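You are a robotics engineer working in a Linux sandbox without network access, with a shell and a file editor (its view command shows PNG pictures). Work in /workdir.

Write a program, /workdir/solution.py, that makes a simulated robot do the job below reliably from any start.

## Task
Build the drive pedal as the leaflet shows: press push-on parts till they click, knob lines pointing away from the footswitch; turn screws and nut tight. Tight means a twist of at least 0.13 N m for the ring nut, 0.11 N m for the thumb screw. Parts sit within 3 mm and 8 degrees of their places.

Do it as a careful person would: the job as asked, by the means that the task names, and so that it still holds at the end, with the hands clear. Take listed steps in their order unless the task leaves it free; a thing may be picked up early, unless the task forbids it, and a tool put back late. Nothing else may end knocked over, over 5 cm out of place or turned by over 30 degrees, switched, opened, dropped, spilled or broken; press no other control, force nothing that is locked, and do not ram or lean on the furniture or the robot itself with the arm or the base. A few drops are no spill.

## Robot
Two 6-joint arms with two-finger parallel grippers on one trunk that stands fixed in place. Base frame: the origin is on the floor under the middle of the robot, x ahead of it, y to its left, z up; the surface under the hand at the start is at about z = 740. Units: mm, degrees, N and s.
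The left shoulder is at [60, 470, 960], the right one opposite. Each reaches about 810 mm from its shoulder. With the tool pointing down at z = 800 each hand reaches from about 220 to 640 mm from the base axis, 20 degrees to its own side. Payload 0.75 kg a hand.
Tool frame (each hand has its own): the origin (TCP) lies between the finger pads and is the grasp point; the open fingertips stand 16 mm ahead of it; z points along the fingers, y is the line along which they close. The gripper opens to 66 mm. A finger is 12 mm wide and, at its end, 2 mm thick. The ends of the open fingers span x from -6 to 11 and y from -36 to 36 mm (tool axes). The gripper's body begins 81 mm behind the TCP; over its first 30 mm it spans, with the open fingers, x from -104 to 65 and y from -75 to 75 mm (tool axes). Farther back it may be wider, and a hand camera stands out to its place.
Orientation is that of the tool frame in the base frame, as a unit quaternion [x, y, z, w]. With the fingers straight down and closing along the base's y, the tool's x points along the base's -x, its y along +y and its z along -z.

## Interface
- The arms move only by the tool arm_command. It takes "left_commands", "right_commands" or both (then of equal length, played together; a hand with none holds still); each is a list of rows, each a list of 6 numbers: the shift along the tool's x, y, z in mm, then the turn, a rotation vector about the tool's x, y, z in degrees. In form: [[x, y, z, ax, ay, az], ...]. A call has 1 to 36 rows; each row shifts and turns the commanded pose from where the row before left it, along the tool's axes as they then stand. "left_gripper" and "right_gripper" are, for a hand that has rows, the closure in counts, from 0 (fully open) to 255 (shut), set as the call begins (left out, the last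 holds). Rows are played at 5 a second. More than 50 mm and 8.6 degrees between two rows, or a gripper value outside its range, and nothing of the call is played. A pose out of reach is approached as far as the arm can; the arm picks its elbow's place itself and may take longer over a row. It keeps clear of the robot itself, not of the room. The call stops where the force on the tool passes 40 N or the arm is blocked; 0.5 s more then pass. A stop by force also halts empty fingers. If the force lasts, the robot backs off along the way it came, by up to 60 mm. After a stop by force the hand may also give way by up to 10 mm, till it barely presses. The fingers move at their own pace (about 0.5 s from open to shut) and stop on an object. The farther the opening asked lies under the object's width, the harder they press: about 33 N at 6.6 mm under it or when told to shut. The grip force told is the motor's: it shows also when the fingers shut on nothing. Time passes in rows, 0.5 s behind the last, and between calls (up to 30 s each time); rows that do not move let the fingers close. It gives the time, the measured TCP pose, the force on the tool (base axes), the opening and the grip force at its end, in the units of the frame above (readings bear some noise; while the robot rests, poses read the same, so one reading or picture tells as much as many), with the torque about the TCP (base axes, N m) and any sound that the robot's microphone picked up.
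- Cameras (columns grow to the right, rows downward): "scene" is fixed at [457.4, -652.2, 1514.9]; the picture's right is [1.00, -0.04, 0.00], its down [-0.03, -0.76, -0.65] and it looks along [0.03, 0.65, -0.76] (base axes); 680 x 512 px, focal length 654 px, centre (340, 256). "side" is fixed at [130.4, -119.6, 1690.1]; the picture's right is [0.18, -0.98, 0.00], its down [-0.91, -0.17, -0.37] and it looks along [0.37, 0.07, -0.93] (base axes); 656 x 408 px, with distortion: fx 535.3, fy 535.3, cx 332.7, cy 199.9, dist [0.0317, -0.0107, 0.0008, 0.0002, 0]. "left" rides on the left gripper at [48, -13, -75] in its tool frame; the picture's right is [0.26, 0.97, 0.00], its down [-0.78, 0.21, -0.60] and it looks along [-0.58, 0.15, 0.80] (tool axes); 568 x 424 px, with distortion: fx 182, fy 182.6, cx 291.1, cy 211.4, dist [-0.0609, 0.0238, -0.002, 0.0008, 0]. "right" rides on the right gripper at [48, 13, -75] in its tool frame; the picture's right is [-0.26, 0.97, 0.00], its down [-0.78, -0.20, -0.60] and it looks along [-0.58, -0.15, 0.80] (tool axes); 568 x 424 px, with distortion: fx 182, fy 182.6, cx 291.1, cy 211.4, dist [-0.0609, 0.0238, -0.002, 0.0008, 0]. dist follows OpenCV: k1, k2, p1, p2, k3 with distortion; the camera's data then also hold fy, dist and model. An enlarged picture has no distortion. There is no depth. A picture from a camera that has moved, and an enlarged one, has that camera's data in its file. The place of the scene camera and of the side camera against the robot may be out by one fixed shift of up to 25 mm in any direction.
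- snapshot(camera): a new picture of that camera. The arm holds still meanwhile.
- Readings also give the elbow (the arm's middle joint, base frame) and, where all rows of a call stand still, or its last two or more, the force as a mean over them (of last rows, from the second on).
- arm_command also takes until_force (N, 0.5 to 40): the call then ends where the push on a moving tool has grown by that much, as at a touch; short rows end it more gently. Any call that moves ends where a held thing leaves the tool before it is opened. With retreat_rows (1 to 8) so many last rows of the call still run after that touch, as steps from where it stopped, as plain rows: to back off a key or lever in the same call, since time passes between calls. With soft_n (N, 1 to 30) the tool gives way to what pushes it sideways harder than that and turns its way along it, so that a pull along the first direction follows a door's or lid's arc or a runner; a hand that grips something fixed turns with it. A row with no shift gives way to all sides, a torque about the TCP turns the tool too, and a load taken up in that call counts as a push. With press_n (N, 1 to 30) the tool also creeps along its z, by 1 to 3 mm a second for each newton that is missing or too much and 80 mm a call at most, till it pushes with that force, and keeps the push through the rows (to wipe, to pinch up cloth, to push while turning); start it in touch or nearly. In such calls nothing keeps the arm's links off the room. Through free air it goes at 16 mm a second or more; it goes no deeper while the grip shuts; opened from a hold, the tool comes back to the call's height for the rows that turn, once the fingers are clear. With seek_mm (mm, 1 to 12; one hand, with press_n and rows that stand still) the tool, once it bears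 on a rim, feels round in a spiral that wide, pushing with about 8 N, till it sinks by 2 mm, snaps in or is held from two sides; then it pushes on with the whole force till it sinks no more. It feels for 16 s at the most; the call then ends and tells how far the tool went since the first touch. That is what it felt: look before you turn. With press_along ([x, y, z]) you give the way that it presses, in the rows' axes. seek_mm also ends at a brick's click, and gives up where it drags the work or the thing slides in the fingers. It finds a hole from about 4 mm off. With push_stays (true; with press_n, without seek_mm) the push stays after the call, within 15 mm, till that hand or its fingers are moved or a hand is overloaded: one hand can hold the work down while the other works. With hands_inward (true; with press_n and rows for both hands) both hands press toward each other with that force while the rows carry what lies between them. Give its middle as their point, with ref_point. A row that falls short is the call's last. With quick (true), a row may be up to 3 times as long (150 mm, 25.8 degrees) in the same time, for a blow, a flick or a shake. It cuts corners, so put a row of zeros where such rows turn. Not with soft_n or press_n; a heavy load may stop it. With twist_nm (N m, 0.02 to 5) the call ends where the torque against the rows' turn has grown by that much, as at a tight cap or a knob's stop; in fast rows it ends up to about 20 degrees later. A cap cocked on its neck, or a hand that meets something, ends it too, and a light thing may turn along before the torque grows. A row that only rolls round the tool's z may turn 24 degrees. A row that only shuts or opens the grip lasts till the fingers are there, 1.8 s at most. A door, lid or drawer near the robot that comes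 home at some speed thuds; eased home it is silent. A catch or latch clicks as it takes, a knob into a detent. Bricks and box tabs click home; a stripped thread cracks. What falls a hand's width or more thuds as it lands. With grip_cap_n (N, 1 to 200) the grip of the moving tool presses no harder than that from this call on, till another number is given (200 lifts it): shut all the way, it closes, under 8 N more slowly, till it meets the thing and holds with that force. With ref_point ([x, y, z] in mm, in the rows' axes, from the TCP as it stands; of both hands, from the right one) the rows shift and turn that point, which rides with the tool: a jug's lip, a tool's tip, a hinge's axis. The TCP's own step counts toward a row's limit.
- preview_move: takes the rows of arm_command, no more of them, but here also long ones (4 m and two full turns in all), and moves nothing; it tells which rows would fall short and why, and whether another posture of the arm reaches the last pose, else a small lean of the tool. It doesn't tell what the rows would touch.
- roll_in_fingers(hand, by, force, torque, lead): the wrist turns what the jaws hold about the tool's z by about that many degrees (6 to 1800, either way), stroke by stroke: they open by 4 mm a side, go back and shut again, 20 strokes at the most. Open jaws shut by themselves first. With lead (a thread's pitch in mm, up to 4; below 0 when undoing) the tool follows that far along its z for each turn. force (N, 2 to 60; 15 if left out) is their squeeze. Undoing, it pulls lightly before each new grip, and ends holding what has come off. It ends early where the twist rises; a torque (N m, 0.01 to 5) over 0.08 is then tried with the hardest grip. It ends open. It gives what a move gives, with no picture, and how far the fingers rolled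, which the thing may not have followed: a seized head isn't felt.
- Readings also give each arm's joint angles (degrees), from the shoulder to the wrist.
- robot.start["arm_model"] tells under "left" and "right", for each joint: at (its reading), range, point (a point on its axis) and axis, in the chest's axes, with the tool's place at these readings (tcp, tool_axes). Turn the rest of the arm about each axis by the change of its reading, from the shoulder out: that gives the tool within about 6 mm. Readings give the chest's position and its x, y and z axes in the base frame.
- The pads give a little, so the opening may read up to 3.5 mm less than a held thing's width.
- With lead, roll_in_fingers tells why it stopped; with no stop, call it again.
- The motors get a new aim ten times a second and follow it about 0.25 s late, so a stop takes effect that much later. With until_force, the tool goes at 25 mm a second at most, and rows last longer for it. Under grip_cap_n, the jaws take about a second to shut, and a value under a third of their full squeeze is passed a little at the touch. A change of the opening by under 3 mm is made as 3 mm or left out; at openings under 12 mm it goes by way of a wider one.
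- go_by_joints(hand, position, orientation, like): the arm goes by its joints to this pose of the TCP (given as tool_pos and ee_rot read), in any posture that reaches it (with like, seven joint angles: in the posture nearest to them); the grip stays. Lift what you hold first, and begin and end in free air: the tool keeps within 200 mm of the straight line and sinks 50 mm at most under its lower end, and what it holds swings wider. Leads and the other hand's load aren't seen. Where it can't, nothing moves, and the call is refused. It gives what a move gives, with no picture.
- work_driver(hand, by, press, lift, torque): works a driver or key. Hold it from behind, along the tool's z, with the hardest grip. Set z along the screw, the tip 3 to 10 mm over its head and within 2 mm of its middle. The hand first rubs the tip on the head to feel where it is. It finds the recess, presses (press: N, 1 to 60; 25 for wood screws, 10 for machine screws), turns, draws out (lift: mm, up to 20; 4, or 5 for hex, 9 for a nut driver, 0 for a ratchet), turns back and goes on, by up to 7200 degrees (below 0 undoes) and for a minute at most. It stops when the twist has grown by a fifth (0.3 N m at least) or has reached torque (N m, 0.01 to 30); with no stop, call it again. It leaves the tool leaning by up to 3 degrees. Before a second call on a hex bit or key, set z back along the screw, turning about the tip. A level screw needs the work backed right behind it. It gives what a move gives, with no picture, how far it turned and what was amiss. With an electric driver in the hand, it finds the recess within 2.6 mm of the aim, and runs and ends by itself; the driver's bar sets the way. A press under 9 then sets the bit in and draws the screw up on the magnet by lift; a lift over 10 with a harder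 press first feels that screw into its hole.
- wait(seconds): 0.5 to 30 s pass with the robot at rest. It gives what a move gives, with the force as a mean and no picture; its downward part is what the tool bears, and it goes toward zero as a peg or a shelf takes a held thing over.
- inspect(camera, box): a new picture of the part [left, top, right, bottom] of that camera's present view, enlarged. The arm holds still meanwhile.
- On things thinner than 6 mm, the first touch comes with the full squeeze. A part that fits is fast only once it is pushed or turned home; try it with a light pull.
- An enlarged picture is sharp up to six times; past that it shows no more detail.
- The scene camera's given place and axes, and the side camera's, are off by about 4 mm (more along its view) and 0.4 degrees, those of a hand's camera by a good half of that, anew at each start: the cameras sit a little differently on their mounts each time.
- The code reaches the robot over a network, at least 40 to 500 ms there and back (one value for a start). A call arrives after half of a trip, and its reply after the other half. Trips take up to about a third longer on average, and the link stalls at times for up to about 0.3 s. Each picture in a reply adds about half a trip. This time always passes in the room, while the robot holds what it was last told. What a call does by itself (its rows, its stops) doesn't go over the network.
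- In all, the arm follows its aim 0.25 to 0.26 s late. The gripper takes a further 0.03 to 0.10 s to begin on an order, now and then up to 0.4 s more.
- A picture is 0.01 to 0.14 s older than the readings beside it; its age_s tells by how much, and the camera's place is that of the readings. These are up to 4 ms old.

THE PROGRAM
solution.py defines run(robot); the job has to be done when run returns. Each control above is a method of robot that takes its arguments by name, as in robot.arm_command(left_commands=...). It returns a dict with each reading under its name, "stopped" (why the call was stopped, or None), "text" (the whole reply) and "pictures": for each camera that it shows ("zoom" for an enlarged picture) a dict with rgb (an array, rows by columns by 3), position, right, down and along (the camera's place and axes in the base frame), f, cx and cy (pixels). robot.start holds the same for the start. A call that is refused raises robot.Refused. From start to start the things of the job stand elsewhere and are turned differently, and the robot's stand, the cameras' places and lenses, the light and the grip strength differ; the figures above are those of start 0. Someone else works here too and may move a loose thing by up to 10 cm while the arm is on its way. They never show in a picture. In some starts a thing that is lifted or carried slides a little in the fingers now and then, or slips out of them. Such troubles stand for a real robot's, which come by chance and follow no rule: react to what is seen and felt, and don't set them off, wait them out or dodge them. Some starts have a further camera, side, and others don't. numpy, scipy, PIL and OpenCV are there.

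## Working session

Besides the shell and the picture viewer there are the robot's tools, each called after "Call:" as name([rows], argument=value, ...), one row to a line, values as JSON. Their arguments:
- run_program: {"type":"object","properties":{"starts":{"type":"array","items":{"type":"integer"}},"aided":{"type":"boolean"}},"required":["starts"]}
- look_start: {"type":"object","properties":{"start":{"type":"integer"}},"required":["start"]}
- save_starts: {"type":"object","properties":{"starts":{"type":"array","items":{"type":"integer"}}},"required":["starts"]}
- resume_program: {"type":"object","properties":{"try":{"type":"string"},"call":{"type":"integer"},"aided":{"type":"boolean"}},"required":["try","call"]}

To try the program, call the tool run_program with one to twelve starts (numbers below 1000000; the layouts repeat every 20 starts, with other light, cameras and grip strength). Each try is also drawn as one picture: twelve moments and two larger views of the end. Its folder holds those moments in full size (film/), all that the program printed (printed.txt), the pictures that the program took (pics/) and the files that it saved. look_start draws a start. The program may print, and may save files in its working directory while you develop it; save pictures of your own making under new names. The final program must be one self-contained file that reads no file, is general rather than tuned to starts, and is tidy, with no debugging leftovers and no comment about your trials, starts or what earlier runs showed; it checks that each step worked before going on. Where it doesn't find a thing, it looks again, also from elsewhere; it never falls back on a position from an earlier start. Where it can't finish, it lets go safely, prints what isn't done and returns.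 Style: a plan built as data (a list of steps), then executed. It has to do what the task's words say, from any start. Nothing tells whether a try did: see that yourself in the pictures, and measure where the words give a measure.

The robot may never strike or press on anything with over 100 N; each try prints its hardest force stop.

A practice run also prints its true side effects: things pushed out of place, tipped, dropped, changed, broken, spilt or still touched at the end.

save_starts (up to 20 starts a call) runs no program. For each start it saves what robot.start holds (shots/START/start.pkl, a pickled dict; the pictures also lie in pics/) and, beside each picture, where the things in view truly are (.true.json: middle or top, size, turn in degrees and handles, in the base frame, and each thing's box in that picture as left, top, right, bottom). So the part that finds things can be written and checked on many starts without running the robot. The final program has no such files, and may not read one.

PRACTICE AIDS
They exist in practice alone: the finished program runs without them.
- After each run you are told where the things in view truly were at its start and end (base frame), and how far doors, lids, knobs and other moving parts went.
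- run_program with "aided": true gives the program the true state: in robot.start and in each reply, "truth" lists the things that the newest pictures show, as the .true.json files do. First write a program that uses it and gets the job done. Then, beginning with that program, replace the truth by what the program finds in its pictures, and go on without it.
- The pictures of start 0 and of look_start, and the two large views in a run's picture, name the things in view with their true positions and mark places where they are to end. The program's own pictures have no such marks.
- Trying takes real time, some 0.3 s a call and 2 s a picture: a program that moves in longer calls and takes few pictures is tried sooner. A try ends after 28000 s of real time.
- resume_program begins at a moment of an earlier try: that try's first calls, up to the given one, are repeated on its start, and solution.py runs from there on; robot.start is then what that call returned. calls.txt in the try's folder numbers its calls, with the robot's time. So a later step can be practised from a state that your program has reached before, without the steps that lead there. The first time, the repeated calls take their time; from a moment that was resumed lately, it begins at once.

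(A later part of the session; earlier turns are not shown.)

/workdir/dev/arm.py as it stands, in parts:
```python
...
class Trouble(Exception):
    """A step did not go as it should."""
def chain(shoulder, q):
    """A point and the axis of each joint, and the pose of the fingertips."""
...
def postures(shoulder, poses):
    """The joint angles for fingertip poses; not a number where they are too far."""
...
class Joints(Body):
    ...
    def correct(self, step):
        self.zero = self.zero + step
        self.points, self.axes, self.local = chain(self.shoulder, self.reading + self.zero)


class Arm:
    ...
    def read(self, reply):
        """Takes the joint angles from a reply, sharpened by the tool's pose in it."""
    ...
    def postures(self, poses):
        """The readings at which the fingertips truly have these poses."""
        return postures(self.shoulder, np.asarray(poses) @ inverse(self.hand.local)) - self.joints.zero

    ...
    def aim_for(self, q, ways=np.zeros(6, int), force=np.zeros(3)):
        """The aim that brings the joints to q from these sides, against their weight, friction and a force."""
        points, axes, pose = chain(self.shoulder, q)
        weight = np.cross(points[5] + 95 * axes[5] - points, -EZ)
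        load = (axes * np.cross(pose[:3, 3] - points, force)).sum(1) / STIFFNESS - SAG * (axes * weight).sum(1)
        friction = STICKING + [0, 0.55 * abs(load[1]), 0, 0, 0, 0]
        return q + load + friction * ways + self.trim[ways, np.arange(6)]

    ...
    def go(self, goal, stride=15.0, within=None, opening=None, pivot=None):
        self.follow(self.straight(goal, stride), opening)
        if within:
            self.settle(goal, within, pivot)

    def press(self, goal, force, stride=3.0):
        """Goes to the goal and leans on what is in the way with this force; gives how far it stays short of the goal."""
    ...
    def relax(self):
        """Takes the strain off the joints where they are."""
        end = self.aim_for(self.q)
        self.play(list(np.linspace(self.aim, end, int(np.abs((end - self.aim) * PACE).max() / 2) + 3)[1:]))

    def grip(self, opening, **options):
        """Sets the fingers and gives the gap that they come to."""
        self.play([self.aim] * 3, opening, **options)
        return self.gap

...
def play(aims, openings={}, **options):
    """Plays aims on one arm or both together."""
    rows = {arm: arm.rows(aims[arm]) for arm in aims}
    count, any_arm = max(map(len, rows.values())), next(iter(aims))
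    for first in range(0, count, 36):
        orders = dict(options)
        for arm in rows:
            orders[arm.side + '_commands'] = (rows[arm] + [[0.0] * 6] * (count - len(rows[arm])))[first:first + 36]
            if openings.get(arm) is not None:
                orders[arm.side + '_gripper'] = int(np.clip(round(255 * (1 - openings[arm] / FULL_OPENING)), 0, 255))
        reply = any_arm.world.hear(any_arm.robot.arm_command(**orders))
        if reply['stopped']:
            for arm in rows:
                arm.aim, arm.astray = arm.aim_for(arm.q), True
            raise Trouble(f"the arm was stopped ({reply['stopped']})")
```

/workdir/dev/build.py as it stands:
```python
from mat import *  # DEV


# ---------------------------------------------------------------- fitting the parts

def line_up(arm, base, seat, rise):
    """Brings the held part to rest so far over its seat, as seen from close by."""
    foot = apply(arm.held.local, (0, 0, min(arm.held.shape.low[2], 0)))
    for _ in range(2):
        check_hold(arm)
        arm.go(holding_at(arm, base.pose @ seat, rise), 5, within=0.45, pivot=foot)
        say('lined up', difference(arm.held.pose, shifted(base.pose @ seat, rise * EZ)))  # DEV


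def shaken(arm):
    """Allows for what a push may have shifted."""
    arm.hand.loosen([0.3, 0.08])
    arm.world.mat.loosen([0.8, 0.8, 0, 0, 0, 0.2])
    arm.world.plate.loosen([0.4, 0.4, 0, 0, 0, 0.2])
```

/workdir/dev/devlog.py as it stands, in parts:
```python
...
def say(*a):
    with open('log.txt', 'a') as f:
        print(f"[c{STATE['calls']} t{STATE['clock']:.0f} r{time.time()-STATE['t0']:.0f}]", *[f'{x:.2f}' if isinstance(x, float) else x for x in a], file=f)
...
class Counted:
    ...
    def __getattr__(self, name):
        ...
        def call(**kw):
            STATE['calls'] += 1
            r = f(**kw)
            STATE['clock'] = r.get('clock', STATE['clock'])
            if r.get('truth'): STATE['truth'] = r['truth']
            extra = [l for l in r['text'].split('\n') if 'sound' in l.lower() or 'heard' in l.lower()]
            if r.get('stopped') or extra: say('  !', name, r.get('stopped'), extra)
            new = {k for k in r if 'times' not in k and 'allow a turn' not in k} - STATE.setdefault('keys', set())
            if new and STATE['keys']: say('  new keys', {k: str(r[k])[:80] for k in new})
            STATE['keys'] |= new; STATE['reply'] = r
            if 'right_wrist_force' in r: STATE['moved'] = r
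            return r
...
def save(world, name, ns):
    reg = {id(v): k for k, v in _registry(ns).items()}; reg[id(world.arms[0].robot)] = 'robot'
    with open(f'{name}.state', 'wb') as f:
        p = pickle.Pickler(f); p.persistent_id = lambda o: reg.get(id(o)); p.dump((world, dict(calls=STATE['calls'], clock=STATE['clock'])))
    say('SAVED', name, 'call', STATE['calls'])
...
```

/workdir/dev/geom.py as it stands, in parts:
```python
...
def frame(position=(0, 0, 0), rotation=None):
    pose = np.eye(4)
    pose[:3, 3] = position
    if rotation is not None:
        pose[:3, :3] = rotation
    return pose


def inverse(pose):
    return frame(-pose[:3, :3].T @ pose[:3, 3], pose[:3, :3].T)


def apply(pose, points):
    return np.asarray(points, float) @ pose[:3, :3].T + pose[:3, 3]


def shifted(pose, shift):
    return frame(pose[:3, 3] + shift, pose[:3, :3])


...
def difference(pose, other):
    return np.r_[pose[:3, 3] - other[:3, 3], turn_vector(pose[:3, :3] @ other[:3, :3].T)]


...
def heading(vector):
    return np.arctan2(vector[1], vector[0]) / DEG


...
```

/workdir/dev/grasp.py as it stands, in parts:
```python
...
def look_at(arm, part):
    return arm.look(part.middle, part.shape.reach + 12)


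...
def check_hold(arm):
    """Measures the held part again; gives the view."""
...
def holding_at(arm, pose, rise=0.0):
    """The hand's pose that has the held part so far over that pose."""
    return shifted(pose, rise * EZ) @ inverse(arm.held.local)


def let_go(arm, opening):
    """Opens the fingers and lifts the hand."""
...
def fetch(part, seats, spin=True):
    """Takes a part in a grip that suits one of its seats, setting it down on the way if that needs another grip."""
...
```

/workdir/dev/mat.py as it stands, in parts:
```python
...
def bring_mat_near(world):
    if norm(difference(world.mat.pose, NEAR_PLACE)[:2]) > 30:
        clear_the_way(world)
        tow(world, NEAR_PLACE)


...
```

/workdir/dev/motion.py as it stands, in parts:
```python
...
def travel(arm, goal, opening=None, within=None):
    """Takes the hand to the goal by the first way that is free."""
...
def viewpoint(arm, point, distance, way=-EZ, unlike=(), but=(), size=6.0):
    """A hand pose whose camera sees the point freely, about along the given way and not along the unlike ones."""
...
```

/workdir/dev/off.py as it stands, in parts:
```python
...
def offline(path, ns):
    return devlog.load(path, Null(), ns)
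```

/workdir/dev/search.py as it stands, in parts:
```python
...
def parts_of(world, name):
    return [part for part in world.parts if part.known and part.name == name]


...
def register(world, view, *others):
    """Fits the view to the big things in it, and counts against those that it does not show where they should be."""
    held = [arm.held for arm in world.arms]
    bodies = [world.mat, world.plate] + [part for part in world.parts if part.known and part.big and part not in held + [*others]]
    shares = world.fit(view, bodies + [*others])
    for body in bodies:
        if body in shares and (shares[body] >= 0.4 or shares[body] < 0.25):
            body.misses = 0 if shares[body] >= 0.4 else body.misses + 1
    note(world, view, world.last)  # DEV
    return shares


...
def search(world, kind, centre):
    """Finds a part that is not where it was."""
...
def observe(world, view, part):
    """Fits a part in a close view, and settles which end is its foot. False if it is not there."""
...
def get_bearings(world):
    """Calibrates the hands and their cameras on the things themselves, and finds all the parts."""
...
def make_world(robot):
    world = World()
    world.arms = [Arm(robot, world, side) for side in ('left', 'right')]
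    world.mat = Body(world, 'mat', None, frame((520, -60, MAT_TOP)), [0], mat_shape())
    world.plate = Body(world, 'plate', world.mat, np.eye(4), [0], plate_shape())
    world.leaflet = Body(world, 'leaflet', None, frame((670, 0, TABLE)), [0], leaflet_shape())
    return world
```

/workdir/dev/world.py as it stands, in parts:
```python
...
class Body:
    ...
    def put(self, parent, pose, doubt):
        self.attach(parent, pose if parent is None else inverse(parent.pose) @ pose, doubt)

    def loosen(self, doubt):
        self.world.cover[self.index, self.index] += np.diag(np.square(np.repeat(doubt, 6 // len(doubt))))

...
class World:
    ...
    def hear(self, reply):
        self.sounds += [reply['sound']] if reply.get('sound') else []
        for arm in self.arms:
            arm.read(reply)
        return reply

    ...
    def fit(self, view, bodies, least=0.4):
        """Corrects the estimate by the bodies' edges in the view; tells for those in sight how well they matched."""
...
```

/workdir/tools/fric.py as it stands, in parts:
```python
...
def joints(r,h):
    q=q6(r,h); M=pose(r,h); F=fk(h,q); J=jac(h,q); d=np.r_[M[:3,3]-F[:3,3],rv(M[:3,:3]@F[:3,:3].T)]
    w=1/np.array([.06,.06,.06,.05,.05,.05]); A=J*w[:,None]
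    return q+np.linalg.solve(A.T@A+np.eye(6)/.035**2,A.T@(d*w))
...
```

```bash
cd /workdir && cat dev/find.py dev/vis.py
```

```text
from motion import *  # DEV


# ---------------------------------------------------------------- telling the parts in a picture

def resting(tilts, step=15):
    """Orientations of a round part, by the tilts of its axis."""
    return [rz(way) @ ry(tilt) for tilt in tilts for way in range(0, 360, step if tilt % 180 else 360)]


def headings(step, *tilts):
    return [rz(way) @ tilt for tilt in (np.eye(3), *tilts) for way in range(0, 360, step)]


# Tests on the logarithms of red and of blue against green, and on the brightness against the whole picture.
COLOURS = {
    'blue': lambda red, blue, light: (blue > 0.28) & (red < -0.2),
    'red': lambda red, blue, light: red > 0.75,
    'orange': lambda red, blue, light: (red > 0.25) & (red < 1.2),
    'yellow': lambda red, blue, light: blue < -0.9,
    'brass': lambda red, blue, light: (blue < -0.45) & (blue > -1.1) & (red < 0.4),
    'black': lambda red, blue, light: (light < 0.55) & (abs(blue) < 0.4) & (abs(red) < 0.45),
    'grey': lambda red, blue, light: (light > 0.5) & (abs(blue) < 0.3) & (abs(red) < 0.25),
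    'white': lambda red, blue, light: (light > 1.0) & (abs(blue) < 0.3) & (abs(red) < 0.25),
    'any': lambda red, blue, light: light > 0}


class Kind:
    """A sort of part: its shape, its colour, its ways to lie, its seats on the mat and what marks its foot."""

    def __init__(self, name, shape, colour, share, rests, count=1, seats=(), wires=False, hole=0.0, band=False):
        self.name, self.shape, self.colour, self.share = name, shape, COLOURS[colour], share
        self.rests, self.count, self.seats, self.wires, self.hole = np.array(rests), count, seats, wires, hole
        self.round, self.skin = not len(shape.blocks), shape.skin(shape.reach / 5) - shape.middle
        self.ends = np.array([shape.low, shape.high]) * (EZ if self.round else 1)
        self.weight, self.marked = 0.8 if colour == 'grey' else 1.0, wires or hole > 0 or band


SLIM, STOUT = resting((90, 65, 115)), resting((0, 90)) + resting((35, 62), 30)
KINDS = {kind.name: kind for kind in (
    Kind('plate', plate_shape(), 'any', 0, [rz(way) for way in range(-24, 25, 4)]),
    Kind('shell', shell_shape(), 'orange', 0.5, headings(5)),
    Kind('board', board_shape(), 'any', 0, headings(8, rx(14), rx(-14), ry(8), ry(-8))),
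    Kind('battery', battery_shape(), 'blue', 0.25, headings(10, rx(13), rx(-13), ry(16), ry(-16), ry(36), ry(-36)), band=True),
    Kind('transistor', transistor_shape(), 'grey', 0.55, SLIM, 3, RACK_HOLES, wires=True),
    Kind('lamp', lamp_shape(), 'red', 0.45, SLIM, 1, RACK_HOLES, wires=True),
    Kind('yellow capacitor', capacitor_shape(), 'yellow', 0.15, SLIM, 1, RACK_HOLES, wires=True),
    Kind('blue capacitor', capacitor_shape(), 'blue', 0.15, SLIM, 1, RACK_HOLES, wires=True),
    Kind('screw', screw_shape(), 'brass', 0.45, SLIM + resting((180,)), 2, SCREW_HOLES, wires=True),
    Kind('washer', washer_shape(), 'white', 0.45, resting((0,)) + resting((25, 50), 30), 1, PEGS),
    Kind('nut', nut_shape(), 'grey', 0.35, STOUT, 1, PEGS),
    Kind('cap', cap_shape(), 'black', 0.45, STOUT, hole=4.3),
    Kind('knob', knob_shape(), 'white', 0.5, STOUT, 3, hole=3.4))}
SMALL = [kind for kind in KINDS.values() if kind.shape.reach < 40]
DISC = np.array([(r * math.cos(2.4 * k), r * math.sin(2.4 * k)) for k, r in enumerate(np.sqrt((np.arange(300) + 0.5) / 300))])


def colour_share(view, kind, pixels):
    """The share of the pixels that have the kind's colour."""
    rgb = view.rgb.reshape(-1, 3)[view.lookup(pixels)] + 4.0
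    return kind.colour(np.log(rgb[:, 0] / rgb[:, 1]), np.log(rgb[:, 2] / rgb[:, 1]), rgb.mean(1) / view.brightness).mean()


def has_colour(view, kind, points):
    """Whether the inside of this outline has the kind's colour."""
    corners = cv2.convexHull(view.project(points).astype(np.float32))[:, 0]
    middle = (corners.min(0) + corners.max(0)) / 2
    inside = middle + (corners - middle)[:, None] * np.sqrt(np.linspace(0.03, 0.88, 10))[:, None]
    return colour_share(view, kind, inside.reshape(-1, 2)) >= kind.share


def guesses(view, kind, point, radius, count=3):
    """The poses of a kind, about at the point, whose outlines best lie on edges."""
    shape, scale, ray = kind.shape, view.scale(point), unit(point - view.eye)
    middles = point + np.outer((-(kind.rests[:, 2] @ kind.skin.T).min(1) - 5) / min(ray[2], -0.3), ray)
    sketches = np.array([shape.sketch(k) for k in (-ray @ kind.rests @ VIEWPOINTS.T).argmax(1)])
    turned = kind.rests.transpose(0, 2, 1)
    pixels, normals = view.normals((sketches[:, 0] - shape.middle) @ turned + middles[:, None], sketches[:, 1] @ turned)
    stride = max(0.4 * math.sqrt(shape.reach), 1.5 / scale)
    steps = np.arange(-int(radius / stride), int(radius / stride) + 1) * stride * scale
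    shifts = grid(steps, steps).astype(np.float32)
    shifts = shifts[np.linalg.norm(shifts, axis=1) <= radius * scale]
    scores = np.array([view.edge_scores(own.astype(np.float32) + shifts[:, None], across, 0.55 * stride * scale).mean(1)
                       for own, across in zip(pixels, normals)])
    found = []
    for k in np.argsort(-scores.max(1)):
        middle = view.on_level(view.project(middles[k]) + shifts[scores[k].argmax()], middles[k, 2])
        pose = frame(middle - kind.rests[k] @ shape.middle, kind.rests[k])
        if all(np.abs(apply(pose, kind.ends) - apply(other, kind.ends)).max() > 0.3 * shape.reach for other in found):
            found.append(pose)
        if len(found) == count or scores[k].max() < 0.42:
            break
    return found


def level_at(world, x, y):
    """The height of what is known to lie under that place, the small parts left out."""
    return max(TABLE, *[body.pose[2, 3] + body.shape.top_at(*apply(inverse(body.pose), (x, y, body.pose[2, 3]))[:2])
                        for body in world.solids() if body.shape.reach > 40 and body.pose[2, 2] > 0.9])


def ground_at(world, view, pixel, height):
    """Where something so high above its support is, if it is seen at that pixel."""
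    for z in np.arange(TABLE + 66, TABLE - 3, -3):
        level = level_at(world, *view.on_level(pixel, z + height)[:2])
        if level > z - 1.5:
            return view.on_level(pixel, (level if level < z + 4 else z) + height)


class Scene:
    """A view, set against what is known: which of its edges are explained, and what the others may be."""

    def __init__(self, world, view):
        self.world, self.view, self.veils = world, view, world.veils(view)
        self.known = np.zeros((view.height, view.width), np.uint8)
        for body in world.solids(world.room):
            self.explain(body)

    def explain(self, body):
        view = self.view
        points = view.outline(body.shape, body.pose, self.world.veils(view, body), 4000)[0]
        pixels = view.project(points).astype(np.int32)
        for (u, v), point in zip(pixels, points):
            cv2.circle(self.known, (int(u), int(v)), int((0.6 + 0.35 * body.shape.spacing) * view.scale(point)), 1, -1)
        if len(pixels) > 2 and body.shape.reach < 40:
            cv2.fillConvexPoly(self.known, cv2.convexHull(pixels), 1)

    def spots(self, scale):
        """The places where the picture has corners that nothing known explains."""
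        thin, angle = self.view.ridges()
        strange = (thin & (self.known == 0)).astype(np.float32)
        size, c, s = [cv2.GaussianBlur(strange * part, (0, 0), 5 * scale)
                      for part in (1, np.cos(2 * DEG * angle, dtype=np.float32), np.sin(2 * DEG * angle, dtype=np.float32))]
        corners = (size - np.hypot(c, s)) * scale * 2 * np.pi * 25
        rows, columns = np.nonzero((corners > 6) & (corners == cv2.dilate(corners, np.ones((int(12 * scale) | 1,) * 2))))
        spots = [ground_at(self.world, self.view, (columns[k], rows[k]), 5) for k in np.argsort(-corners[rows, columns])]
        return [spot for spot in spots if 230 < spot[0] < 800 and -520 < spot[1] < 340 and self.view.open_to(spot[None], self.veils)[0]]

    def merit(self, kind, pose):
        """How much of the unexplained picture a part at this pose accounts for, in all directions."""
        view, shape = self.view, kind.shape
        whole = len(shape.outline(apply(inverse(pose), view.eye))[0])
        points, tangents = view.outline(shape, pose, self.veils, whole)
        if len(points) < 0.6 * whole or not has_colour(view, kind, points):
            return 0.0
        pixels, normals = view.normals(points, tangents)
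        own = self.known.ravel()[view.lookup(pixels)] == 0
        if own.sum() < 0.45 * whole:
            return 0.0
        pixels, normals = pixels[own], normals[own]
        matched = match(np.zeros(len(pixels)), *view.edges_near(pixels, normals, 4), 1.0)[2]
        ways = (normals @ np.array([along(angle)[:2] for angle in range(0, 180, 15)]).T) ** 6
        weakest = (matched @ ways / (ways.sum(0) + 1)).min()
        return (0.5 * matched.mean() + 0.5 * weakest - 0.25) * (own.sum() * shape.spacing / 80) ** 0.4

    def hypotheses(self, kind, point, radius):
        """Likely poses of a kind near the point, each with its weight: in the seats on the mat, and loose."""
        view, shape = self.view, kind.shape
        middle, scale = view.project(point), view.scale(point)
        least = 0.4 * kind.share * min(1.0, (shape.high - shape.low).min() / 2 / (radius + 4)) ** 2
        if colour_share(view, kind, middle + DISC * (radius + 4) * scale) < least:
            return
        for seat in kind.seats:
            pose = self.world.mat.pose @ frame(seat)
            if norm(view.project(apply(pose, shape.middle)) - middle) < (radius + 6) * scale:
                yield pose, 1.3
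        for pose in guesses(view, kind, point, radius):
            height = -(pose[2, :3] @ kind.skin.T).min()
            place = ground_at(self.world, view, view.project(apply(pose, shape.middle)), height)
            weight = (0.6 if place[2] - height > MAT_TOP + 3 else 1.0) * (0.6 if kind.seats is PEGS else 1.0)
            pose = shifted(pose, place - apply(pose, shape.middle))
            yield pose, weight
            if kind.name == 'shell':
                yield flipped(shape, pose), weight

    def recognise(self, kinds, point, radius):
        """The part near the point that best explains the picture: its merit, kind and pose. None if there is none."""
        best = None
        for kind in kinds:
            shape, size = kind.shape, math.sqrt(kind.shape.reach)
            cover = np.diag(np.square([0.35 * size, 0.35 * size, 2, 22 / size, 22 / size, 22 / size]))
            for pose, weight in self.hypotheses(kind, point, radius + 0.6 * shape.reach * (shape.reach > 20)):
                pivot = apply(pose, shape.middle)
                pose = nudged(pose, fit_outlines(self.view, [(shape, pose, pivot, self.veils)], cover)[0], pivot)
                merit = self.merit(kind, pose)
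                if merit > 0 and kind.marked:
                    marks = [foot_marks(self.view, self.veils, kind, end) for end in (pose, flipped(shape, pose))]
                    pose = flipped(shape, pose) if marks[1] > marks[0] and weight <= 1 else pose
                    merit += 0.15 * max(marks) * kind.wires
                merit *= weight * kind.weight
                if merit > (best[0] if best else 0.08):
                    best = merit, kind, pose
        return best


def flipped(shape, pose):
    """The pose of a part with its body end for end."""
    if len(shape.blocks):
        return pose @ frame((*(shape.blocks[0, :2] + shape.blocks[0, 3:5]), 0), rz(180))
    return pose @ frame((0, 0, shape.rods[shape.rods[:, 2] > 3, 4].max() if shape.low[2] < 0 else shape.rods[0, 4]), rx(180))


def foot_marks(view, veils, kind, pose):
    """From -1 to 1, how clearly the picture shows the foot's wires, hole or copper band where this pose has them."""
    shape, facing = kind.shape, angle_between(pose[:3, 2], pose[:3, 3] - view.eye)
    if not kind.round:
        points = apply(pose, grid(range(-9, 10, 3), (-19, -16, -13), [17.1]))
        points = points[view.open_to(points, veils)]
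        return 1 - 2 * colour_share(view, kind, view.project(points)) if len(points) > 5 else 0.0
    if kind.wires:
        points = apply(pose, np.outer(np.linspace(-1.2, -4.4, 13), EZ))
        points = points[view.open_to(points, [*veils, (Shape().core(0, 0, shape.high[0], 0, 11), inverse(pose), 0.3)])]
        if len(points) < 5:
            return 0.0
        aside = np.outer(np.linspace(-3.2, 3.2, 33), unit(np.cross(pose[:3, 2], pose[:3, 3] - view.eye)))
        profile = view.sample(view.project(points[:, None] + aside), 0.7).mean(0)
        strength = math.sqrt(((2 * profile[3:-3] - profile[6:] - profile[:-6]) ** 2).mean()) / 5
    else:
        spokes = np.array([along(angle) for angle in range(0, 360, 12)])
        if facing > 68 or view.open_to(apply(pose, kind.hole * spokes - 0.5 * EZ), veils).mean() < 0.6:
            return 0.0
        light = view.sample(view.project(apply(pose, spokes[:, None] * (kind.hole + np.linspace(-1.4, 1.4, 9))[:, None])), 1.0)
        strength = np.percentile((light[:, 2:] - light[:, :-2]).mean(2).max(1), 30) / 3
    return float(np.clip(math.log(max(strength, 0.01)), -1, 1))


def knob_line(view, pose):
    """The angle of the dark line on a knob's top, about its axis; None where it does not show."""
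    angles = np.arange(360)
    spokes = np.array([along(angle) for angle in angles])[:, None] * np.linspace(2.5, 7, 10)[:, None]
    light = view.sample(view.project(apply(pose, spokes + 17 * EZ)), 1.0).mean(2)
    dark = (np.median(light) - light.mean(1)).clip(0)
    near = np.abs(wrap(angles - dark.argmax())) < 35
    if dark.max() < 0.25 * np.median(light) or dark[~near].max() > 0.6 * dark.max():
        return None
    return dark.argmax() + np.average(wrap(angles - dark.argmax())[near], weights=(dark[near] - 0.3 * dark.max()).clip(0))
from models import *  # DEV


# ---------------------------------------------------------------- pictures

def camera_pose(picture):
    u, _, v = np.linalg.svd(np.array([picture['right'], picture['down'], picture['along']], float).T)
    return frame(picture['position'], u @ v)


class View:
    """An undistorted picture and the camera that took it."""

    def __init__(self, picture, camera):
        self.rgb, self.camera, self.pose = picture['rgb'], camera, camera.pose
        self.height, self.width = self.rgb.shape[:2]
        self.focal = np.array([picture['f'], picture.get('fy', picture['f'])], float)
        self.centre = np.array([picture['cx'], picture['cy']], float) - 0.5
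        self.brightness, self.cache = float(np.median(self.rgb[::4, ::4].mean(2))) + 4, {}

    @property
    def eye(self):
        return self.pose[:3, 3]

    def project(self, points):
        local = (points - self.eye) @ self.pose[:3, :3]
        return local[..., :2] / np.maximum(local[..., 2:], 1e-3) * self.focal + self.centre

    def scale(self, point):
        """Pixels for each millimetre at that point."""
        return self.focal[0] / max((point - self.eye) @ self.pose[:3, 2], 10.0)

    def rays(self, pixels):
        flat = (np.asarray(pixels, float) - self.centre) / self.focal
        return np.concatenate([flat, np.ones_like(flat[..., :1])], -1) @ self.pose[:3, :3].T

    def on_level(self, pixels, z):
        rays = self.rays(pixels)
        return self.eye + rays * (z - self.eye[2]) / np.minimum(rays[..., 2:], -1e-3)

    def inside(self, pixels, margin=4):
        return ((pixels > margin) & (pixels < np.array([self.width, self.height]) - 1 - margin)).all(-1)

    def normals(self, points, tangents):
        """The pixels of edge points, and the edges' normals in the picture."""
        pixels = self.project(points)
        run = unit(self.project(points + 0.1 * tangents) - pixels)
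        return pixels, np.stack([-run[..., 1], run[..., 0]], -1)

    def slopes(self, points, normals, pivot):
        """How each point moves along its normal when it is shifted, or turned about the pivot."""
        local = (points - self.eye) @ self.pose[:3, :3]
        scaled = normals * self.focal / local[:, 2:]
        shift = np.c_[scaled, -(scaled * local[:, :2]).sum(1) / local[:, 2]] @ self.pose[:3, :3].T
        return np.c_[shift, np.cross(points - pivot, shift) * DEG]

    def smooth(self, blur):
        if blur not in self.cache:
            self.cache[blur] = cv2.GaussianBlur(np.sqrt(self.rgb.astype(np.float32) + 6) * 16, (0, 0), blur)
        return self.cache[blur]

    def sample(self, pixels, blur):
        pixels = pixels.astype(np.float32)
        return cv2.remap(self.smooth(blur), pixels[..., 0], pixels[..., 1], cv2.INTER_LINEAR,
                         borderMode=cv2.BORDER_REPLICATE)

    def lookup(self, pixels):
        """The places of pixels in the flattened picture."""
        u = np.clip(pixels[..., 0] + 0.5, 0, self.width - 1).astype(np.int32)
        return u + self.width * np.clip(pixels[..., 1] + 0.5, 0, self.height - 1).astype(np.int32)

    def ridges(self):
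        """The picture's sharp edges as thin lines, and the direction of their normals."""
        if 'ridges' not in self.cache:
            image = self.smooth(1.0)
            gx, gy = cv2.Sobel(image, -1, 1, 0), cv2.Sobel(image, -1, 0, 1)
            xx, yy, xy = [cv2.transform(a, np.ones((1, 3))) for a in (gx * gx, gy * gy, gx * gy)]
            angle, size = 0.5 * np.arctan2(2 * xy, xx - yy), np.sqrt(xx + yy)
            floor = max(16.0, 2.6 * float(np.median(size)))
            thin = cv2.Canny((size * np.cos(angle)).astype(np.int16), (size * np.sin(angle)).astype(np.int16),
                             floor, 2 * floor, L2gradient=True) > 0
            self.cache['ridges'] = thin & (size > 0.9 * cv2.GaussianBlur(size, (0, 0), 3) + 0.25 * floor), angle / DEG
        return self.cache['ridges']

    def edge_scores(self, pixels, normals, spread):
        """How well each of these outline points lies on an edge of its direction (0 to 1)."""
        if 'distances' not in self.cache:
            thin, angle = self.ridges()
            maps = np.array([cv2.distanceTransform((~thin | (np.abs(wrap(angle - 22.5 * k, 180)) > 22)).astype(np.uint8),
                                                   cv2.DIST_L2, 3) for k in range(8)])
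            maps = np.minimum(4 * maps, 254).astype(np.uint8)
            maps[:, [0, -1]] = maps[:, :, [0, -1]] = 255
            self.cache['distances'] = maps.ravel()
        table = np.r_[np.exp(-0.5 * (np.arange(255) / 4 / spread) ** 2), 0.2].astype(np.float32)
        kind = np.rint(np.arctan2(normals[..., 1], normals[..., 0]) / (22.5 * DEG)).astype(np.int32) % 8
        return table[self.cache['distances'][self.lookup(pixels) + kind * self.width * self.height]]

    def edges_near(self, pixels, normals, reach):
        """Along each normal, the places and strengths of the clearest edges."""
        stride = max(1.0, reach / 12)
        blur = 0.7 if stride < 1.3 else round(1.2 * stride) / 2
        count = int(reach / stride) + 2
        steps = np.arange(-count, count + 1) * stride
        line = pixels[:, None] + steps[None, :, None] * normals[:, None]
        aside = np.c_[normals[:, 1], -normals[:, 0]][:, None] * 1.5 * stride
        rows = [self.sample(line + k * aside, blur) for k in (-1, 0, 1)]
        profile = sum(rows) / 3
        slope = np.linalg.norm(profile[:, 2:] - profile[:, :-2], axis=2)
        cross = np.linalg.norm(rows[2] - rows[0], axis=2)[:, 2:-2] / 1.5
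        before, here, after = slope[:, :-2], slope[:, 1:-1], slope[:, 2:]
        peak = (here > before) & (here >= after) & (cross < 0.7 * here) & self.inside(line[:, 2:-2], 1)
        places = steps[2:-2] + stride * 0.5 * (before - after) / np.minimum(before - 2 * here + after, -1e-6)
        strength = np.where(peak, here, 0)
        best = np.argsort(-strength, axis=1)[:, :5]
        strength = np.take_along_axis(strength, best, 1)
        return np.take_along_axis(places, best, 1), strength ** 2 / (strength ** 2 + 10.0 ** 2)

    def open_to(self, points, veils):
        """Which of the points are in the picture and hidden by none of the veils (shape, pose, growth)."""
        keep = self.inside(self.project(points))
        for shape, back, grow in veils:
            keep[keep] = ~shape.hides(apply(back, points[keep]), apply(back, self.eye), grow)
        return keep

    def outline(self, shape, pose, veils=(), most=700):
        """The shape's edge points that this view shows, and their directions, in the base frame."""
        points, tangents = shape.outline(apply(inverse(pose), self.eye))
        points = apply(pose, points)
        keep = np.flatnonzero(self.open_to(points, veils))
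        if len(keep) > most:
            keep = keep[np.linspace(0, len(keep) - 1, most).astype(int)]
        self.keep = shape.seen[keep]  # DEV
        return points[keep], tangents[keep] @ pose[:3, :3].T


def match(offsets, places, strengths, sigma):
    """The likeliest edge for each point: its distance, its weight and how good a match it is."""
    gaps = places - offsets[:, None]
    likely = strengths * np.exp(-0.5 * (gaps / sigma) ** 2)
    best = likely.argmax(1)[:, None]
    top = np.take_along_axis(likely, best, 1)[:, 0]
    return np.take_along_axis(gaps, best, 1)[:, 0], top * top / (likely.sum(1) + 0.05) / (top + 0.05), top


class Outlines:
    """The edges of several bodies in a view, and how they move when each body shifts and turns about its pivot."""

    def __init__(self, view, items, step):
        pixels, normals, slopes, self.owners = [], [], [], []
        for k, (shape, pose, pivot, veils) in enumerate(items):
            own = slice(6 * k, 6 * k + 6)
            points, tangents = view.outline(shape, nudged(pose, step[own], pivot), veils)
            places, across = view.normals(points, tangents)
            moves = np.zeros((len(points), 2, len(step)))
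            for axis in range(2):
                moves[:, axis, own] = view.slopes(points, np.tile(np.eye(2)[axis], (len(points), 1)), pivot + step[own][:3])
            pixels.append(places), normals.append(across), slopes.append(moves), self.owners.append(np.full(len(points), k))
        self.pixels, self.normals, self.moves, self.owners = map(np.concatenate, (pixels, normals, slopes, self.owners))
        self.slopes = (self.moves * self.normals[:, :, None]).sum(1)


def rough_step(view, outlines, cover):
    """The motion, out of those that the covariance allows, that best lays the outlines on edges."""
    chosen = np.linspace(0, len(outlines.pixels) - 1, min(len(outlines.pixels), 220)).astype(int)
    pixels, normals = outlines.pixels[chosen].astype(np.float32), outlines.normals[chosen]
    values, vectors = np.linalg.eigh(cover)
    root = vectors * np.sqrt(values.clip(0))
    _, sizes, ways = np.linalg.svd(outlines.slopes[chosen] @ root / math.sqrt(len(chosen)), full_matrices=False)
    doubt = norm(sizes)
    if doubt < 1.3:
        return np.zeros(len(cover)), doubt
    sizes = sizes[:max((sizes > 0.5).sum(), 2)]
    root = root @ ways[:len(sizes)].T
    moves = (outlines.moves[chosen] @ root).reshape(-1, len(sizes)).T.astype(np.float32)
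    random = np.random.default_rng(0)
    tries = 1.25 * random.normal(size=(int(np.clip(300 * doubt, 600, 9000)), len(sizes)))
    for spread in np.geomspace(max(doubt / 4, 2), 1.5, 5 if doubt < 6 else 8):
        moved = pixels + (tries.astype(np.float32) @ moves).reshape(len(tries), -1, 2)
        scores = view.edge_scores(moved, normals, spread).mean(1) - 0.003 * (tries ** 2).sum(1)
        best = tries[np.argsort(-scores)[:40]]
        tries = np.vstack([best, np.repeat(best, 20, 0) + random.normal(size=(800, len(sizes))) * np.minimum(0.55 * spread / sizes, 0.5)])
    return root @ best[0], doubt


def fit_outlines(view, items, cover, search=True):
    """Moves shapes onto the picture's edges: the motions, what is learnt of them, and the shares that matched."""
    step, doubt = np.zeros(len(cover)), 6.0
    outlines = Outlines(view, items, step)
    if search and len(outlines.pixels):
        step, doubt = rough_step(view, outlines, cover)
    for reach in (9, 5, 4) if doubt > 1.3 else (5, 4):
        start = step
        if step.any():
            outlines = Outlines(view, items, step)
        if len(outlines.pixels) < 12:
            return step, 0 * cover, np.zeros(len(items))
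        slopes = outlines.slopes
        places, strengths = view.edges_near(outlines.pixels, outlines.normals, reach)
        for sigma in np.geomspace(reach / 2.5, max(reach / 5, 0.9), 4):
            gaps, weights, matched = match(slopes @ (step - start), places, strengths, sigma)
            weights = weights / 2
            learnt = slopes.T @ (slopes * weights[:, None])
            step = cover @ np.linalg.solve(np.eye(len(step)) + learnt @ cover, slopes.T @ (weights * (gaps + slopes @ step)))
    counts = np.bincount(outlines.owners, minlength=len(items))
    return step, learnt, np.bincount(outlines.owners, matched, len(items)) / np.maximum(counts, 10)
```

```bash
cd /workdir && cat runs/032_start0/log.txt | grep -v '\] v[0-9]' | cut -c1-260 | head -30; sed -n 298,325p runs/032_start0/calls.txt | cut -c1-200; cat dev/off.py
```

```text
[c304 t816 r96]   new keys {'right hand out of reach, approached as far as the arm can': "row 5 (row 5: the arm would meet the robot's body; short by 24.0 mm and 3.0 degr"}
[c507 t1274 r689]   ! arm_command stopped in row 8 (right hand): the arm was blocked; the commanded pose is now the measured one []
[c507 t1274 r689]   new keys {'stopped in row 8 (right hand)': 'the arm was blocked; the commanded pose is now the measured one', 'stops so far': '1'}
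298 801.4 s arm_command
299 801.6 s inspect
300 807.9 s arm_command
301 808.2 s inspect
302 813.0 s arm_command
303 813.3 s inspect
304 815.6 s arm_command
305 815.9 s inspect
306 817.5 s arm_command
307 817.8 s inspect
308 819.1 s arm_command
309 819.5 s inspect
310 820.9 s arm_command
311 821.1 s inspect
312 822.5 s arm_command
313 822.8 s inspect
314 824.4 s arm_command
315 824.7 s inspect
316 826.9 s arm_command
317 827.1 s inspect
318 829.4 s arm_command
319 829.7 s inspect
320 832.7 s arm_command
321 834.1 s arm_command
322 834.4 s inspect
323 835.8 s arm_command
324 837.6 s arm_command
325 838.0 s inspect
"""Development only: load a saved world offline."""
import sys; sys.path.insert(0,'/workdir/dev')
import devlog
class Null:
    start={}; Refused=Exception
def offline(path, ns):
    return devlog.load(path, Null(), ns)
```

```bash
cd /workdir && ls runs/032_start0 | head -20; ls runs/032_start0/pics | head -12; head -12 runs/032_start0/log.txt | cut -c1-200; cat runs/032_start0/pics/$(ls runs/032_start0/pics | grep json | sed -n 3p) | tr -d ' \n' | cut -c1-600; ls runs | tail -5; cat runs/032_start0/printed.txt | head -20
```

```text
calls.txt
film
film.png
log.txt
pics
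printed.txt
solution.py
v0001.jpg
v0002.jpg
v0003.jpg
v0004.jpg
v0005.jpg
v0006.jpg
v0007.jpg
v0008.jpg
v0009.jpg
v0010.jpg
v0011.jpg
v0012.jpg
v0013.jpg
352_zoom.json
352_zoom.png
354_zoom.json
354_zoom.png
356_zoom.json
356_zoom.png
358_zoom.json
358_zoom.png
360_zoom.json
360_zoom.png
362_zoom.json
362_zoom.png
[c301 t808 r90] v1 r mat:0.86/0.5 chi 1
[c303 t813 r94] v2 r mat:0.54/0.9 yellow capacitor:0.73/3.2 chi 4
[c304 t816 r96]   new keys {'right hand out of reach, approached as far as the arm can': "row 5 (row 5: the arm would meet the robot's body; short by 24.0 mm and 3.0 degr"}
[c305 t816 r96] v3 r mat:0.54/0.9 yellow capacitor:0.73/3.2 chi 4
[c307 t818 r99] v4 r mat:0.54/0.9 yellow capacitor:0.73/3.2 chi 4
[c309 t819 r101] v5 r mat:0.54/0.9 yellow capacitor:0.73/3.2 chi 4
[c311 t821 r103] v6 r mat:0.54/0.9 yellow capacitor:0.73/3.2 chi 4
[c313 t822 r105] v7 r plate:0.75/0.8 chi 1
[c315 t824 r107] v8 r mat:0.61/0.7 chi 1
[c317 t827 r110] v9 r mat:0.61/0.7 chi 1
[c319 t829 r113] v10 r mat:0.61/0.7 chi 1
[c322 t834 r119] v11 r mat:0.61/0.7 chi 1
{"position":[304.3,-524.0,942.0],"right":[-0.9545,-0.292,-0.0602],"down":[-0.2941,0.8888,0.3515],"along":[-0.0492,0.3532,-0.9343],"f":1020.2,"cx":1198.9,"cy":20.5,"age_s":0.027}
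028_start0
029_start0
030_start0
031_start0
032_start0
Traceback (most recent call last):
  File "solution.py", line 8, in run
    part,move=fetch(parts_of(w,name)[1 if name=='transistor' else 0],[base.pose@seat])
              ~~~~~^^^^^^^^^^^^^^^^^^^^^^^^^^^^^^^^^^^^^^^^^^^^^^^^^^^^^^^^^^^^^^^^^^^
  File "/workdir/dev/grasp.py", line 256, in fetch
    part = pin_down(part)
  File "/workdir/dev/grasp.py", line 248, in pin_down
    search(world, part.kind, part.middle)
    ~~~~~~^^^^^^^^^^^^^^^^^^^^^^^^^^^^^^^
  File "/workdir/dev/search.py", line 192, in search
    survey(world, [kind], [point for point in points if 240 < point[0] < 740 and -500 < point[1] < 300])
    ~~~~~~^^^^^^^^^^^^^^^^^^^^^^^^^^^^^^^^^^^^^^^^^^^^^^^^^^^^^^^^^^^^^^^^^^^^^^^^^^^^^^^^^^^^^^^^^^^^^^
  File "/workdir/dev/search.py", line 183, in survey
    raise Trouble(f'a {missing(world, kinds)[0].name} is not to be seen')
arm.Trouble: a yellow capacitor is not to be seen
```

```bash
cd /workdir && cat > /tmp/t1.py <<'E'
import sys; sys.path.insert(0,'/workdir/dev')
import build as M, off, json, glob
from build import *
w=off.offline('/workdir/runs/031_start0/board.state',vars(M))
arm=w.arms[1]; part=parts_of(w,'yellow capacitor')[0]
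print(part.middle, arm.q)
ways=[]
for k in range(3):
    c,pose=viewpoint(arm,part.middle,125,unlike=ways,but=[part])
    q=arm.postures(pose); pts,ax,T=chain(arm.shoulder,q)
    print(c,q,'wrist',pts[3],'elbow',pts[2],'tip',pose[:3,3],'z',pose[:3,2],'x',pose[:3,0],'cam',apply(pose,arm.camera.local[:3,3]))
    arm.joints.reading=q; arm.joints.correct(np.zeros(6))
    ways.append(part.middle-apply(pose,arm.camera.local[:3,3]))
E
python3 /tmp/t1.py; ls runs/032_start0/pics | sort -n | head -5
```

```text
[ 460.99 -360.44  769.73] [  54.34   28.73  106.2   -30.41   34.69 -103.02]
0.7629934277413146 [ 28.95  27.55 104.41 -21.41  48.6  -76.43] wrist [ 422.82 -269.31  997.84] elbow [ 227.62 -377.28 1198.44] tip [ 455.21 -324.45  791.42] z [ 0.13 -0.22 -0.97] x [ 0.48 -0.84  0.26] cam [ 455.16 -350.34  894.19]
2.6189248867885637 [  8.13  49.74  66.75  16.17  87.53 -54.85] wrist [ 590.54 -394.24  974.64] elbow [ 324.73 -432.2  1108.45] tip [ 497.26 -349.87  789.02] z [-0.43  0.25 -0.87] x [-0.5  -0.87 -0.  ] cam [ 503.88 -409.39  876.45]
3.008135210484929 [  22.79   46.85   70.68   -5.45   91.52 -124.89] wrist [ 544.58 -266.37  983.1 ] elbow [ 299.31 -369.44 1121.75] tip [ 457.02 -327.95  796.71] z [-0.43 -0.25 -0.87] x [ 0.81 -0.53 -0.25] cam [ 531.28 -340.81  871.22]
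352_zoom.json
352_zoom.png
354_zoom.json
354_zoom.png
356_zoom.json
```

```bash
cd /workdir && grep -h 'new keys' runs/*/log.txt | sed 's/^\[[^]]*\]//' | cut -c1-220 | sort | uniq -c | sort -rn | head -20; cat runs/031_start0/log.txt | grep -v '\] v[0-9]' | cut -c1-200 | tail -25
```

```text
      2    new keys {'4.20 times; it has an f, cx and cy of its own': ''}
      2    new keys {'4.19 times; it has an f, cx and cy of its own': ''}
      2    new keys {'3.97 times; it has an f, cx and cy of its own': ''}
      2    new keys {'3.96 times; it has an f, cx and cy of its own': ''}
      2    new keys {'2.36 times; it has an f, cx and cy of its own': ''}
      2    new keys {'2.35 times; it has an f, cx and cy of its own': ''}
      2    new keys {'2.34 times; it has an f, cx and cy of its own': ''}
      2    new keys {'2.33 times; it has an f, cx and cy of its own': ''}
      2    new keys {'2.31 times; it has an f, cx and cy of its own': ''}
      2    new keys {'1.29 times; it has an f, cx and cy of its own': ''}
      2    new keys {'1.26 times; it has an f, cx and cy of its own': ''}
      2    new keys {'1.23 times; it has an f, cx and cy of its own': ''}
      2    new keys {'1.19 times; it has an f, cx and cy of its own': ''}
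      2    new keys {"right joints allow a turn about the tool's z of": '[160.0, -180.0]'}
      1    new keys {'stops so far': '1, the hardest at 40 N', 'stopped in row 3 (right hand)': 'the force on the tool passed its limit at 40 N (the readings are from after the '}
      1    new keys {'stopped in row 8 (right hand)': 'the arm was blocked; the commanded pose is now the measured one', 'stops so far': '1'}
      1    new keys {'stopped in row 3 (right hand)': 'the force on the tool passed its limit at 40 N (the readings are from after the ', 'stops so far': '1, the hardest at 40 N'}
      1    new keys {'stopped in row 3 (left hand)': 'the force on the tool passed its limit at 40 N (the readings are from after the ', 'stops so far': '1, the hardest at 40 N'}
      1    new keys {'right_mean force': '[2.43, 7.3, -0.11]', 'left_mean force': '[0.16, -0.24, -0.22]'}
      1    new keys {'right_mean force': '[15.86, 6.7, -0.68]', 'left_mean force': '[9.19, -3.54, 1.1]'}
[c260 t727 r44] lined up [-0.02  0.22  0.06  0.34 -0.19 -0.02]
[c261 t727 r45] in hand [-0.07 -0.05  0.04  0.08 -0.11  0.12]
[c266 t737 r54] lined up [ 0.25  0.17 -0.02  0.17 -0.36  0.01]
[c266 t737 r54] SAVED over_battery call 266
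[c267 t740 r58] short 2 -0.99 [ 0.64  1.51 -0.99  0.21  0.07  0.21] F [-5 -8  4] model [ -7 -11  10]
[c268 t742 r65] short 6 -0.80 [-0.   -0.67 -0.8   0.09 -0.14  0.06] F [ 5  5 -3] model [ 6  9 -3]
[c269 t742 r66] in hand [-0.05 -0.02  0.08  0.01 -0.12  0.01]
[c269 t742 r66] down [ 0.09 -0.54 -0.94  0.22 -0.17  0.03]
[c273 t748 r74] end [ 0.54 -1.71 -0.7  -1.82 -3.35 -0.51]
[c273 t748 r74] SAVED battery call 273
[c277 t758 r83] direct board 1.89
[c281 t770 r91] at grip board [ 0.01  0.46 -0.47  0.09 -0.37  0.24] cost 1.89 z [ 0.34  0.   -0.94] [ 0.35  0.   -0.94] [-6.63  0.   -2.76]
[c282 t772 r94] gap 49.20 50
[c284 t774 r100] in hand [-0.24  0.11 -0.12  0.03  0.03  0.3 ]
[c286 t782 r108] in hand [ 0.04 -0.07  0.03  0.09 -0.14  0.02]
[c288 t786 r112] lined up [ 0.   -0.09  0.12 -0.03 -0.31  0.01]
[c289 t786 r113] in hand [-0.01 -0.01  0.01  0.08 -0.08 -0.02]
[c292 t792 r123] lined up [ 0.17  0.01 -0.23  0.08  0.12 -0.25]
[c292 t792 r123] SAVED over_board call 292
[c293 t795 r129] short 2 1.02 [-0.45  0.04  1.02  0.08  0.01 -0.16] F [0 1 5] model [-3 -5 18]
[c294 t797 r136] short 6 0.40 [0.24 0.5  0.4  0.06 0.01 0.24] F [-3 -3  8] model [ -9 -13  18]
[c295 t797 r137] in hand [-0.02  0.01 -0.03 -0.02  0.1  -0.04]
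[c295 t797 r137] down [ 0.16  0.32  0.52  0.05 -0.09  0.28]
[c299 t804 r149] end [ 0.25  0.34  0.62  0.03 -0.06  0.2 ]
[c299 t804 r149] SAVED board call 299
```

```bash
cd /workdir
python3 - <<'E'
import re
p='/workdir/dev/arm.py'; s=open(p).read()
s=s.replace("""        if reply['stopped']:
            for arm in rows:
                arm.aim, arm.astray = arm.aim_for(arm.q), True
            raise Trouble(f"the arm was stopped ({reply['stopped']})")""","""        if reply['stopped'] or 'out of reach' in reply['text']:
            for arm in rows:
                arm.aim, arm.astray = arm.aim_for(arm.q), True
            raise Trouble(f"the arm was stopped ({reply['stopped'] or 'out of reach'})")""")
open(p,'w').write(s)
E
cat > dev/build.py <<'E'
from mat import *  # DEV


# ---------------------------------------------------------------- fitting the parts

Seat = collections.namedtuple('Seat', 'name base place entries finish')


def line_up(arm, base, seat, rise):
    """Brings the held part to rest so far over its seat, as seen from close by."""
    foot = apply(arm.held.local, (0, 0, min(arm.held.shape.low[2], 0)))
    for _ in range(2):
        check_hold(arm)
        arm.go(holding_at(arm, base.pose @ seat, rise), 5, within=0.45, pivot=foot)
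        say('lined up', difference(arm.held.pose, shifted(base.pose @ seat, rise * EZ)))  # DEV


def shaken(arm):
    """Allows for what a push may have shifted."""
    arm.hand.loosen([0.3, 0.08])
    arm.world.mat.loosen([0.8, 0.8, 0, 0, 0, 0.2])
    arm.world.plate.loosen([0.4, 0.4, 0, 0, 0, 0.2])


def lay_in(arm, goal):
    say('laid', arm.press(goal, -5 * EZ), devlog.force(arm))  # DEV


def push_home(arm, goal):
    heard = len(arm.world.sounds)
    for force in (5, 9, 13, 17, 21, 25):
        short = arm.press(goal, -force * EZ)
        say('push', force, short, difference(arm.pose, goal), devlog.force(arm))  # DEV
        if len(arm.world.sounds) > heard:
            break


def fit_part(world, seat):
    base = world.plate if seat.base == 'plate' else parts_of(world, seat.base)[0]
    part = min((part for part in parts_of(world, seat.name) if not part.fitted), key=lambda part: -part.pose[2, 2])
    part, move = fetch(part, [base.pose @ frame(seat.place)])
    arm, local = move.arm, frame(seat.place, rz(heading((inverse(base.pose) @ move.end)[:3, 0])))
    travel(arm, holding_at(arm, base.pose @ local, seat.entries[0] + 13))
    for attempt in range(3):
        for entry in seat.entries:
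            line_up(arm, base, local, entry + 2)
        goal = holding_at(arm, base.pose @ local)
        short = arm.press(goal, -1 * EZ)
        say('entered', short, difference(arm.pose, goal), devlog.force(arm))  # DEV
        if short < seat.entries[-1] - 1:
            break
        arm.relax()
        arm.go(shifted(arm.pose, 3 * EZ), 3)
        shaken(arm)
    seat.finish(arm, goal)
    arm.relax()
    shaken(arm)
    check_hold(arm)
    say('down', difference(part.pose, base.pose @ local))  # DEV
    let_go(arm, move.grip.width + 2 * move.last_play)
    shaken(arm)
    part.put(base, part.pose, [1, 2])
    part.fitted = True
    observe(world, look_at(arm, part), part)
    say('END', part.name, difference(part.pose, base.pose @ local))  # DEV


SEATS = [Seat('battery', 'plate', (-63, 0, 7), (13,), lay_in),
         Seat('board', 'plate', (15, 0, 13), (8,), lay_in),
         *[Seat('transistor', 'board', (-1, y, 7), (4.6,), push_home) for y in (0, 18, -18)],
         Seat('lamp', 'board', (-26, 0, 7), (4.6,), push_home),
         Seat('yellow capacitor', 'board', (-26, -18, 7), (4.6,), push_home),
         Seat('blue capacitor', 'board', (-26, 18, 7), (4.6,), push_home),
         Seat('shell', 'plate', (0, 0, 7), (23, 15), lay_in)]
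E
python3 - <<'E'
p='/workdir/dev/devlog.py'; s=open(p).read()
s=s.replace("if 'sound' in l.lower() or 'heard' in l.lower()]","if any(k in l.lower() for k in ('sound','heard','click','microphone','thud','crack'))]")
s=s.replace("if 'times' not in k and 'allow a turn' not in k}","if 'times' not in k and 'allow a turn' not in k and 'mean force' not in k}")
open(p,'w').write(s)
p='/workdir/dev/world.py'; s=open(p).read()
s=s.replace("""        self.sounds += [reply['sound']] if reply.get('sound') else []
""","""        self.sounds += [sound for sound in ('click', 'thud', 'crack') if sound in reply['text']]
""")
open(p,'w').write(s)
p='/workdir/dev/search.py'; s=open(p).read()
s=s.replace("""    shares = world.fit(view, bodies + [*others])
    for body in bodies:""","""    world.last = ''  # DEV
    shares = world.fit(view, bodies + [*others])
    for body in bodies:""")
open(p,'w').write(s)
E
cat > solution.py <<'E'
import sys; sys.path.insert(0,'/workdir/dev')
import build as M, devlog
from build import *
def run(robot):
    w=make_world(devlog.Counted(robot))
    get_bearings(w); devlog.save(w,'found',vars(M))
    bring_mat_near(w); devlog.save(w,'near',vars(M))
    for k,seat in enumerate(SEATS):
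        say('STEP',k,seat.name)
        fit_part(w,seat)
        devlog.save(w,f's{k}',vars(M))
E
cd dev && python3 -c "import build"
```

```text
(no output)
```

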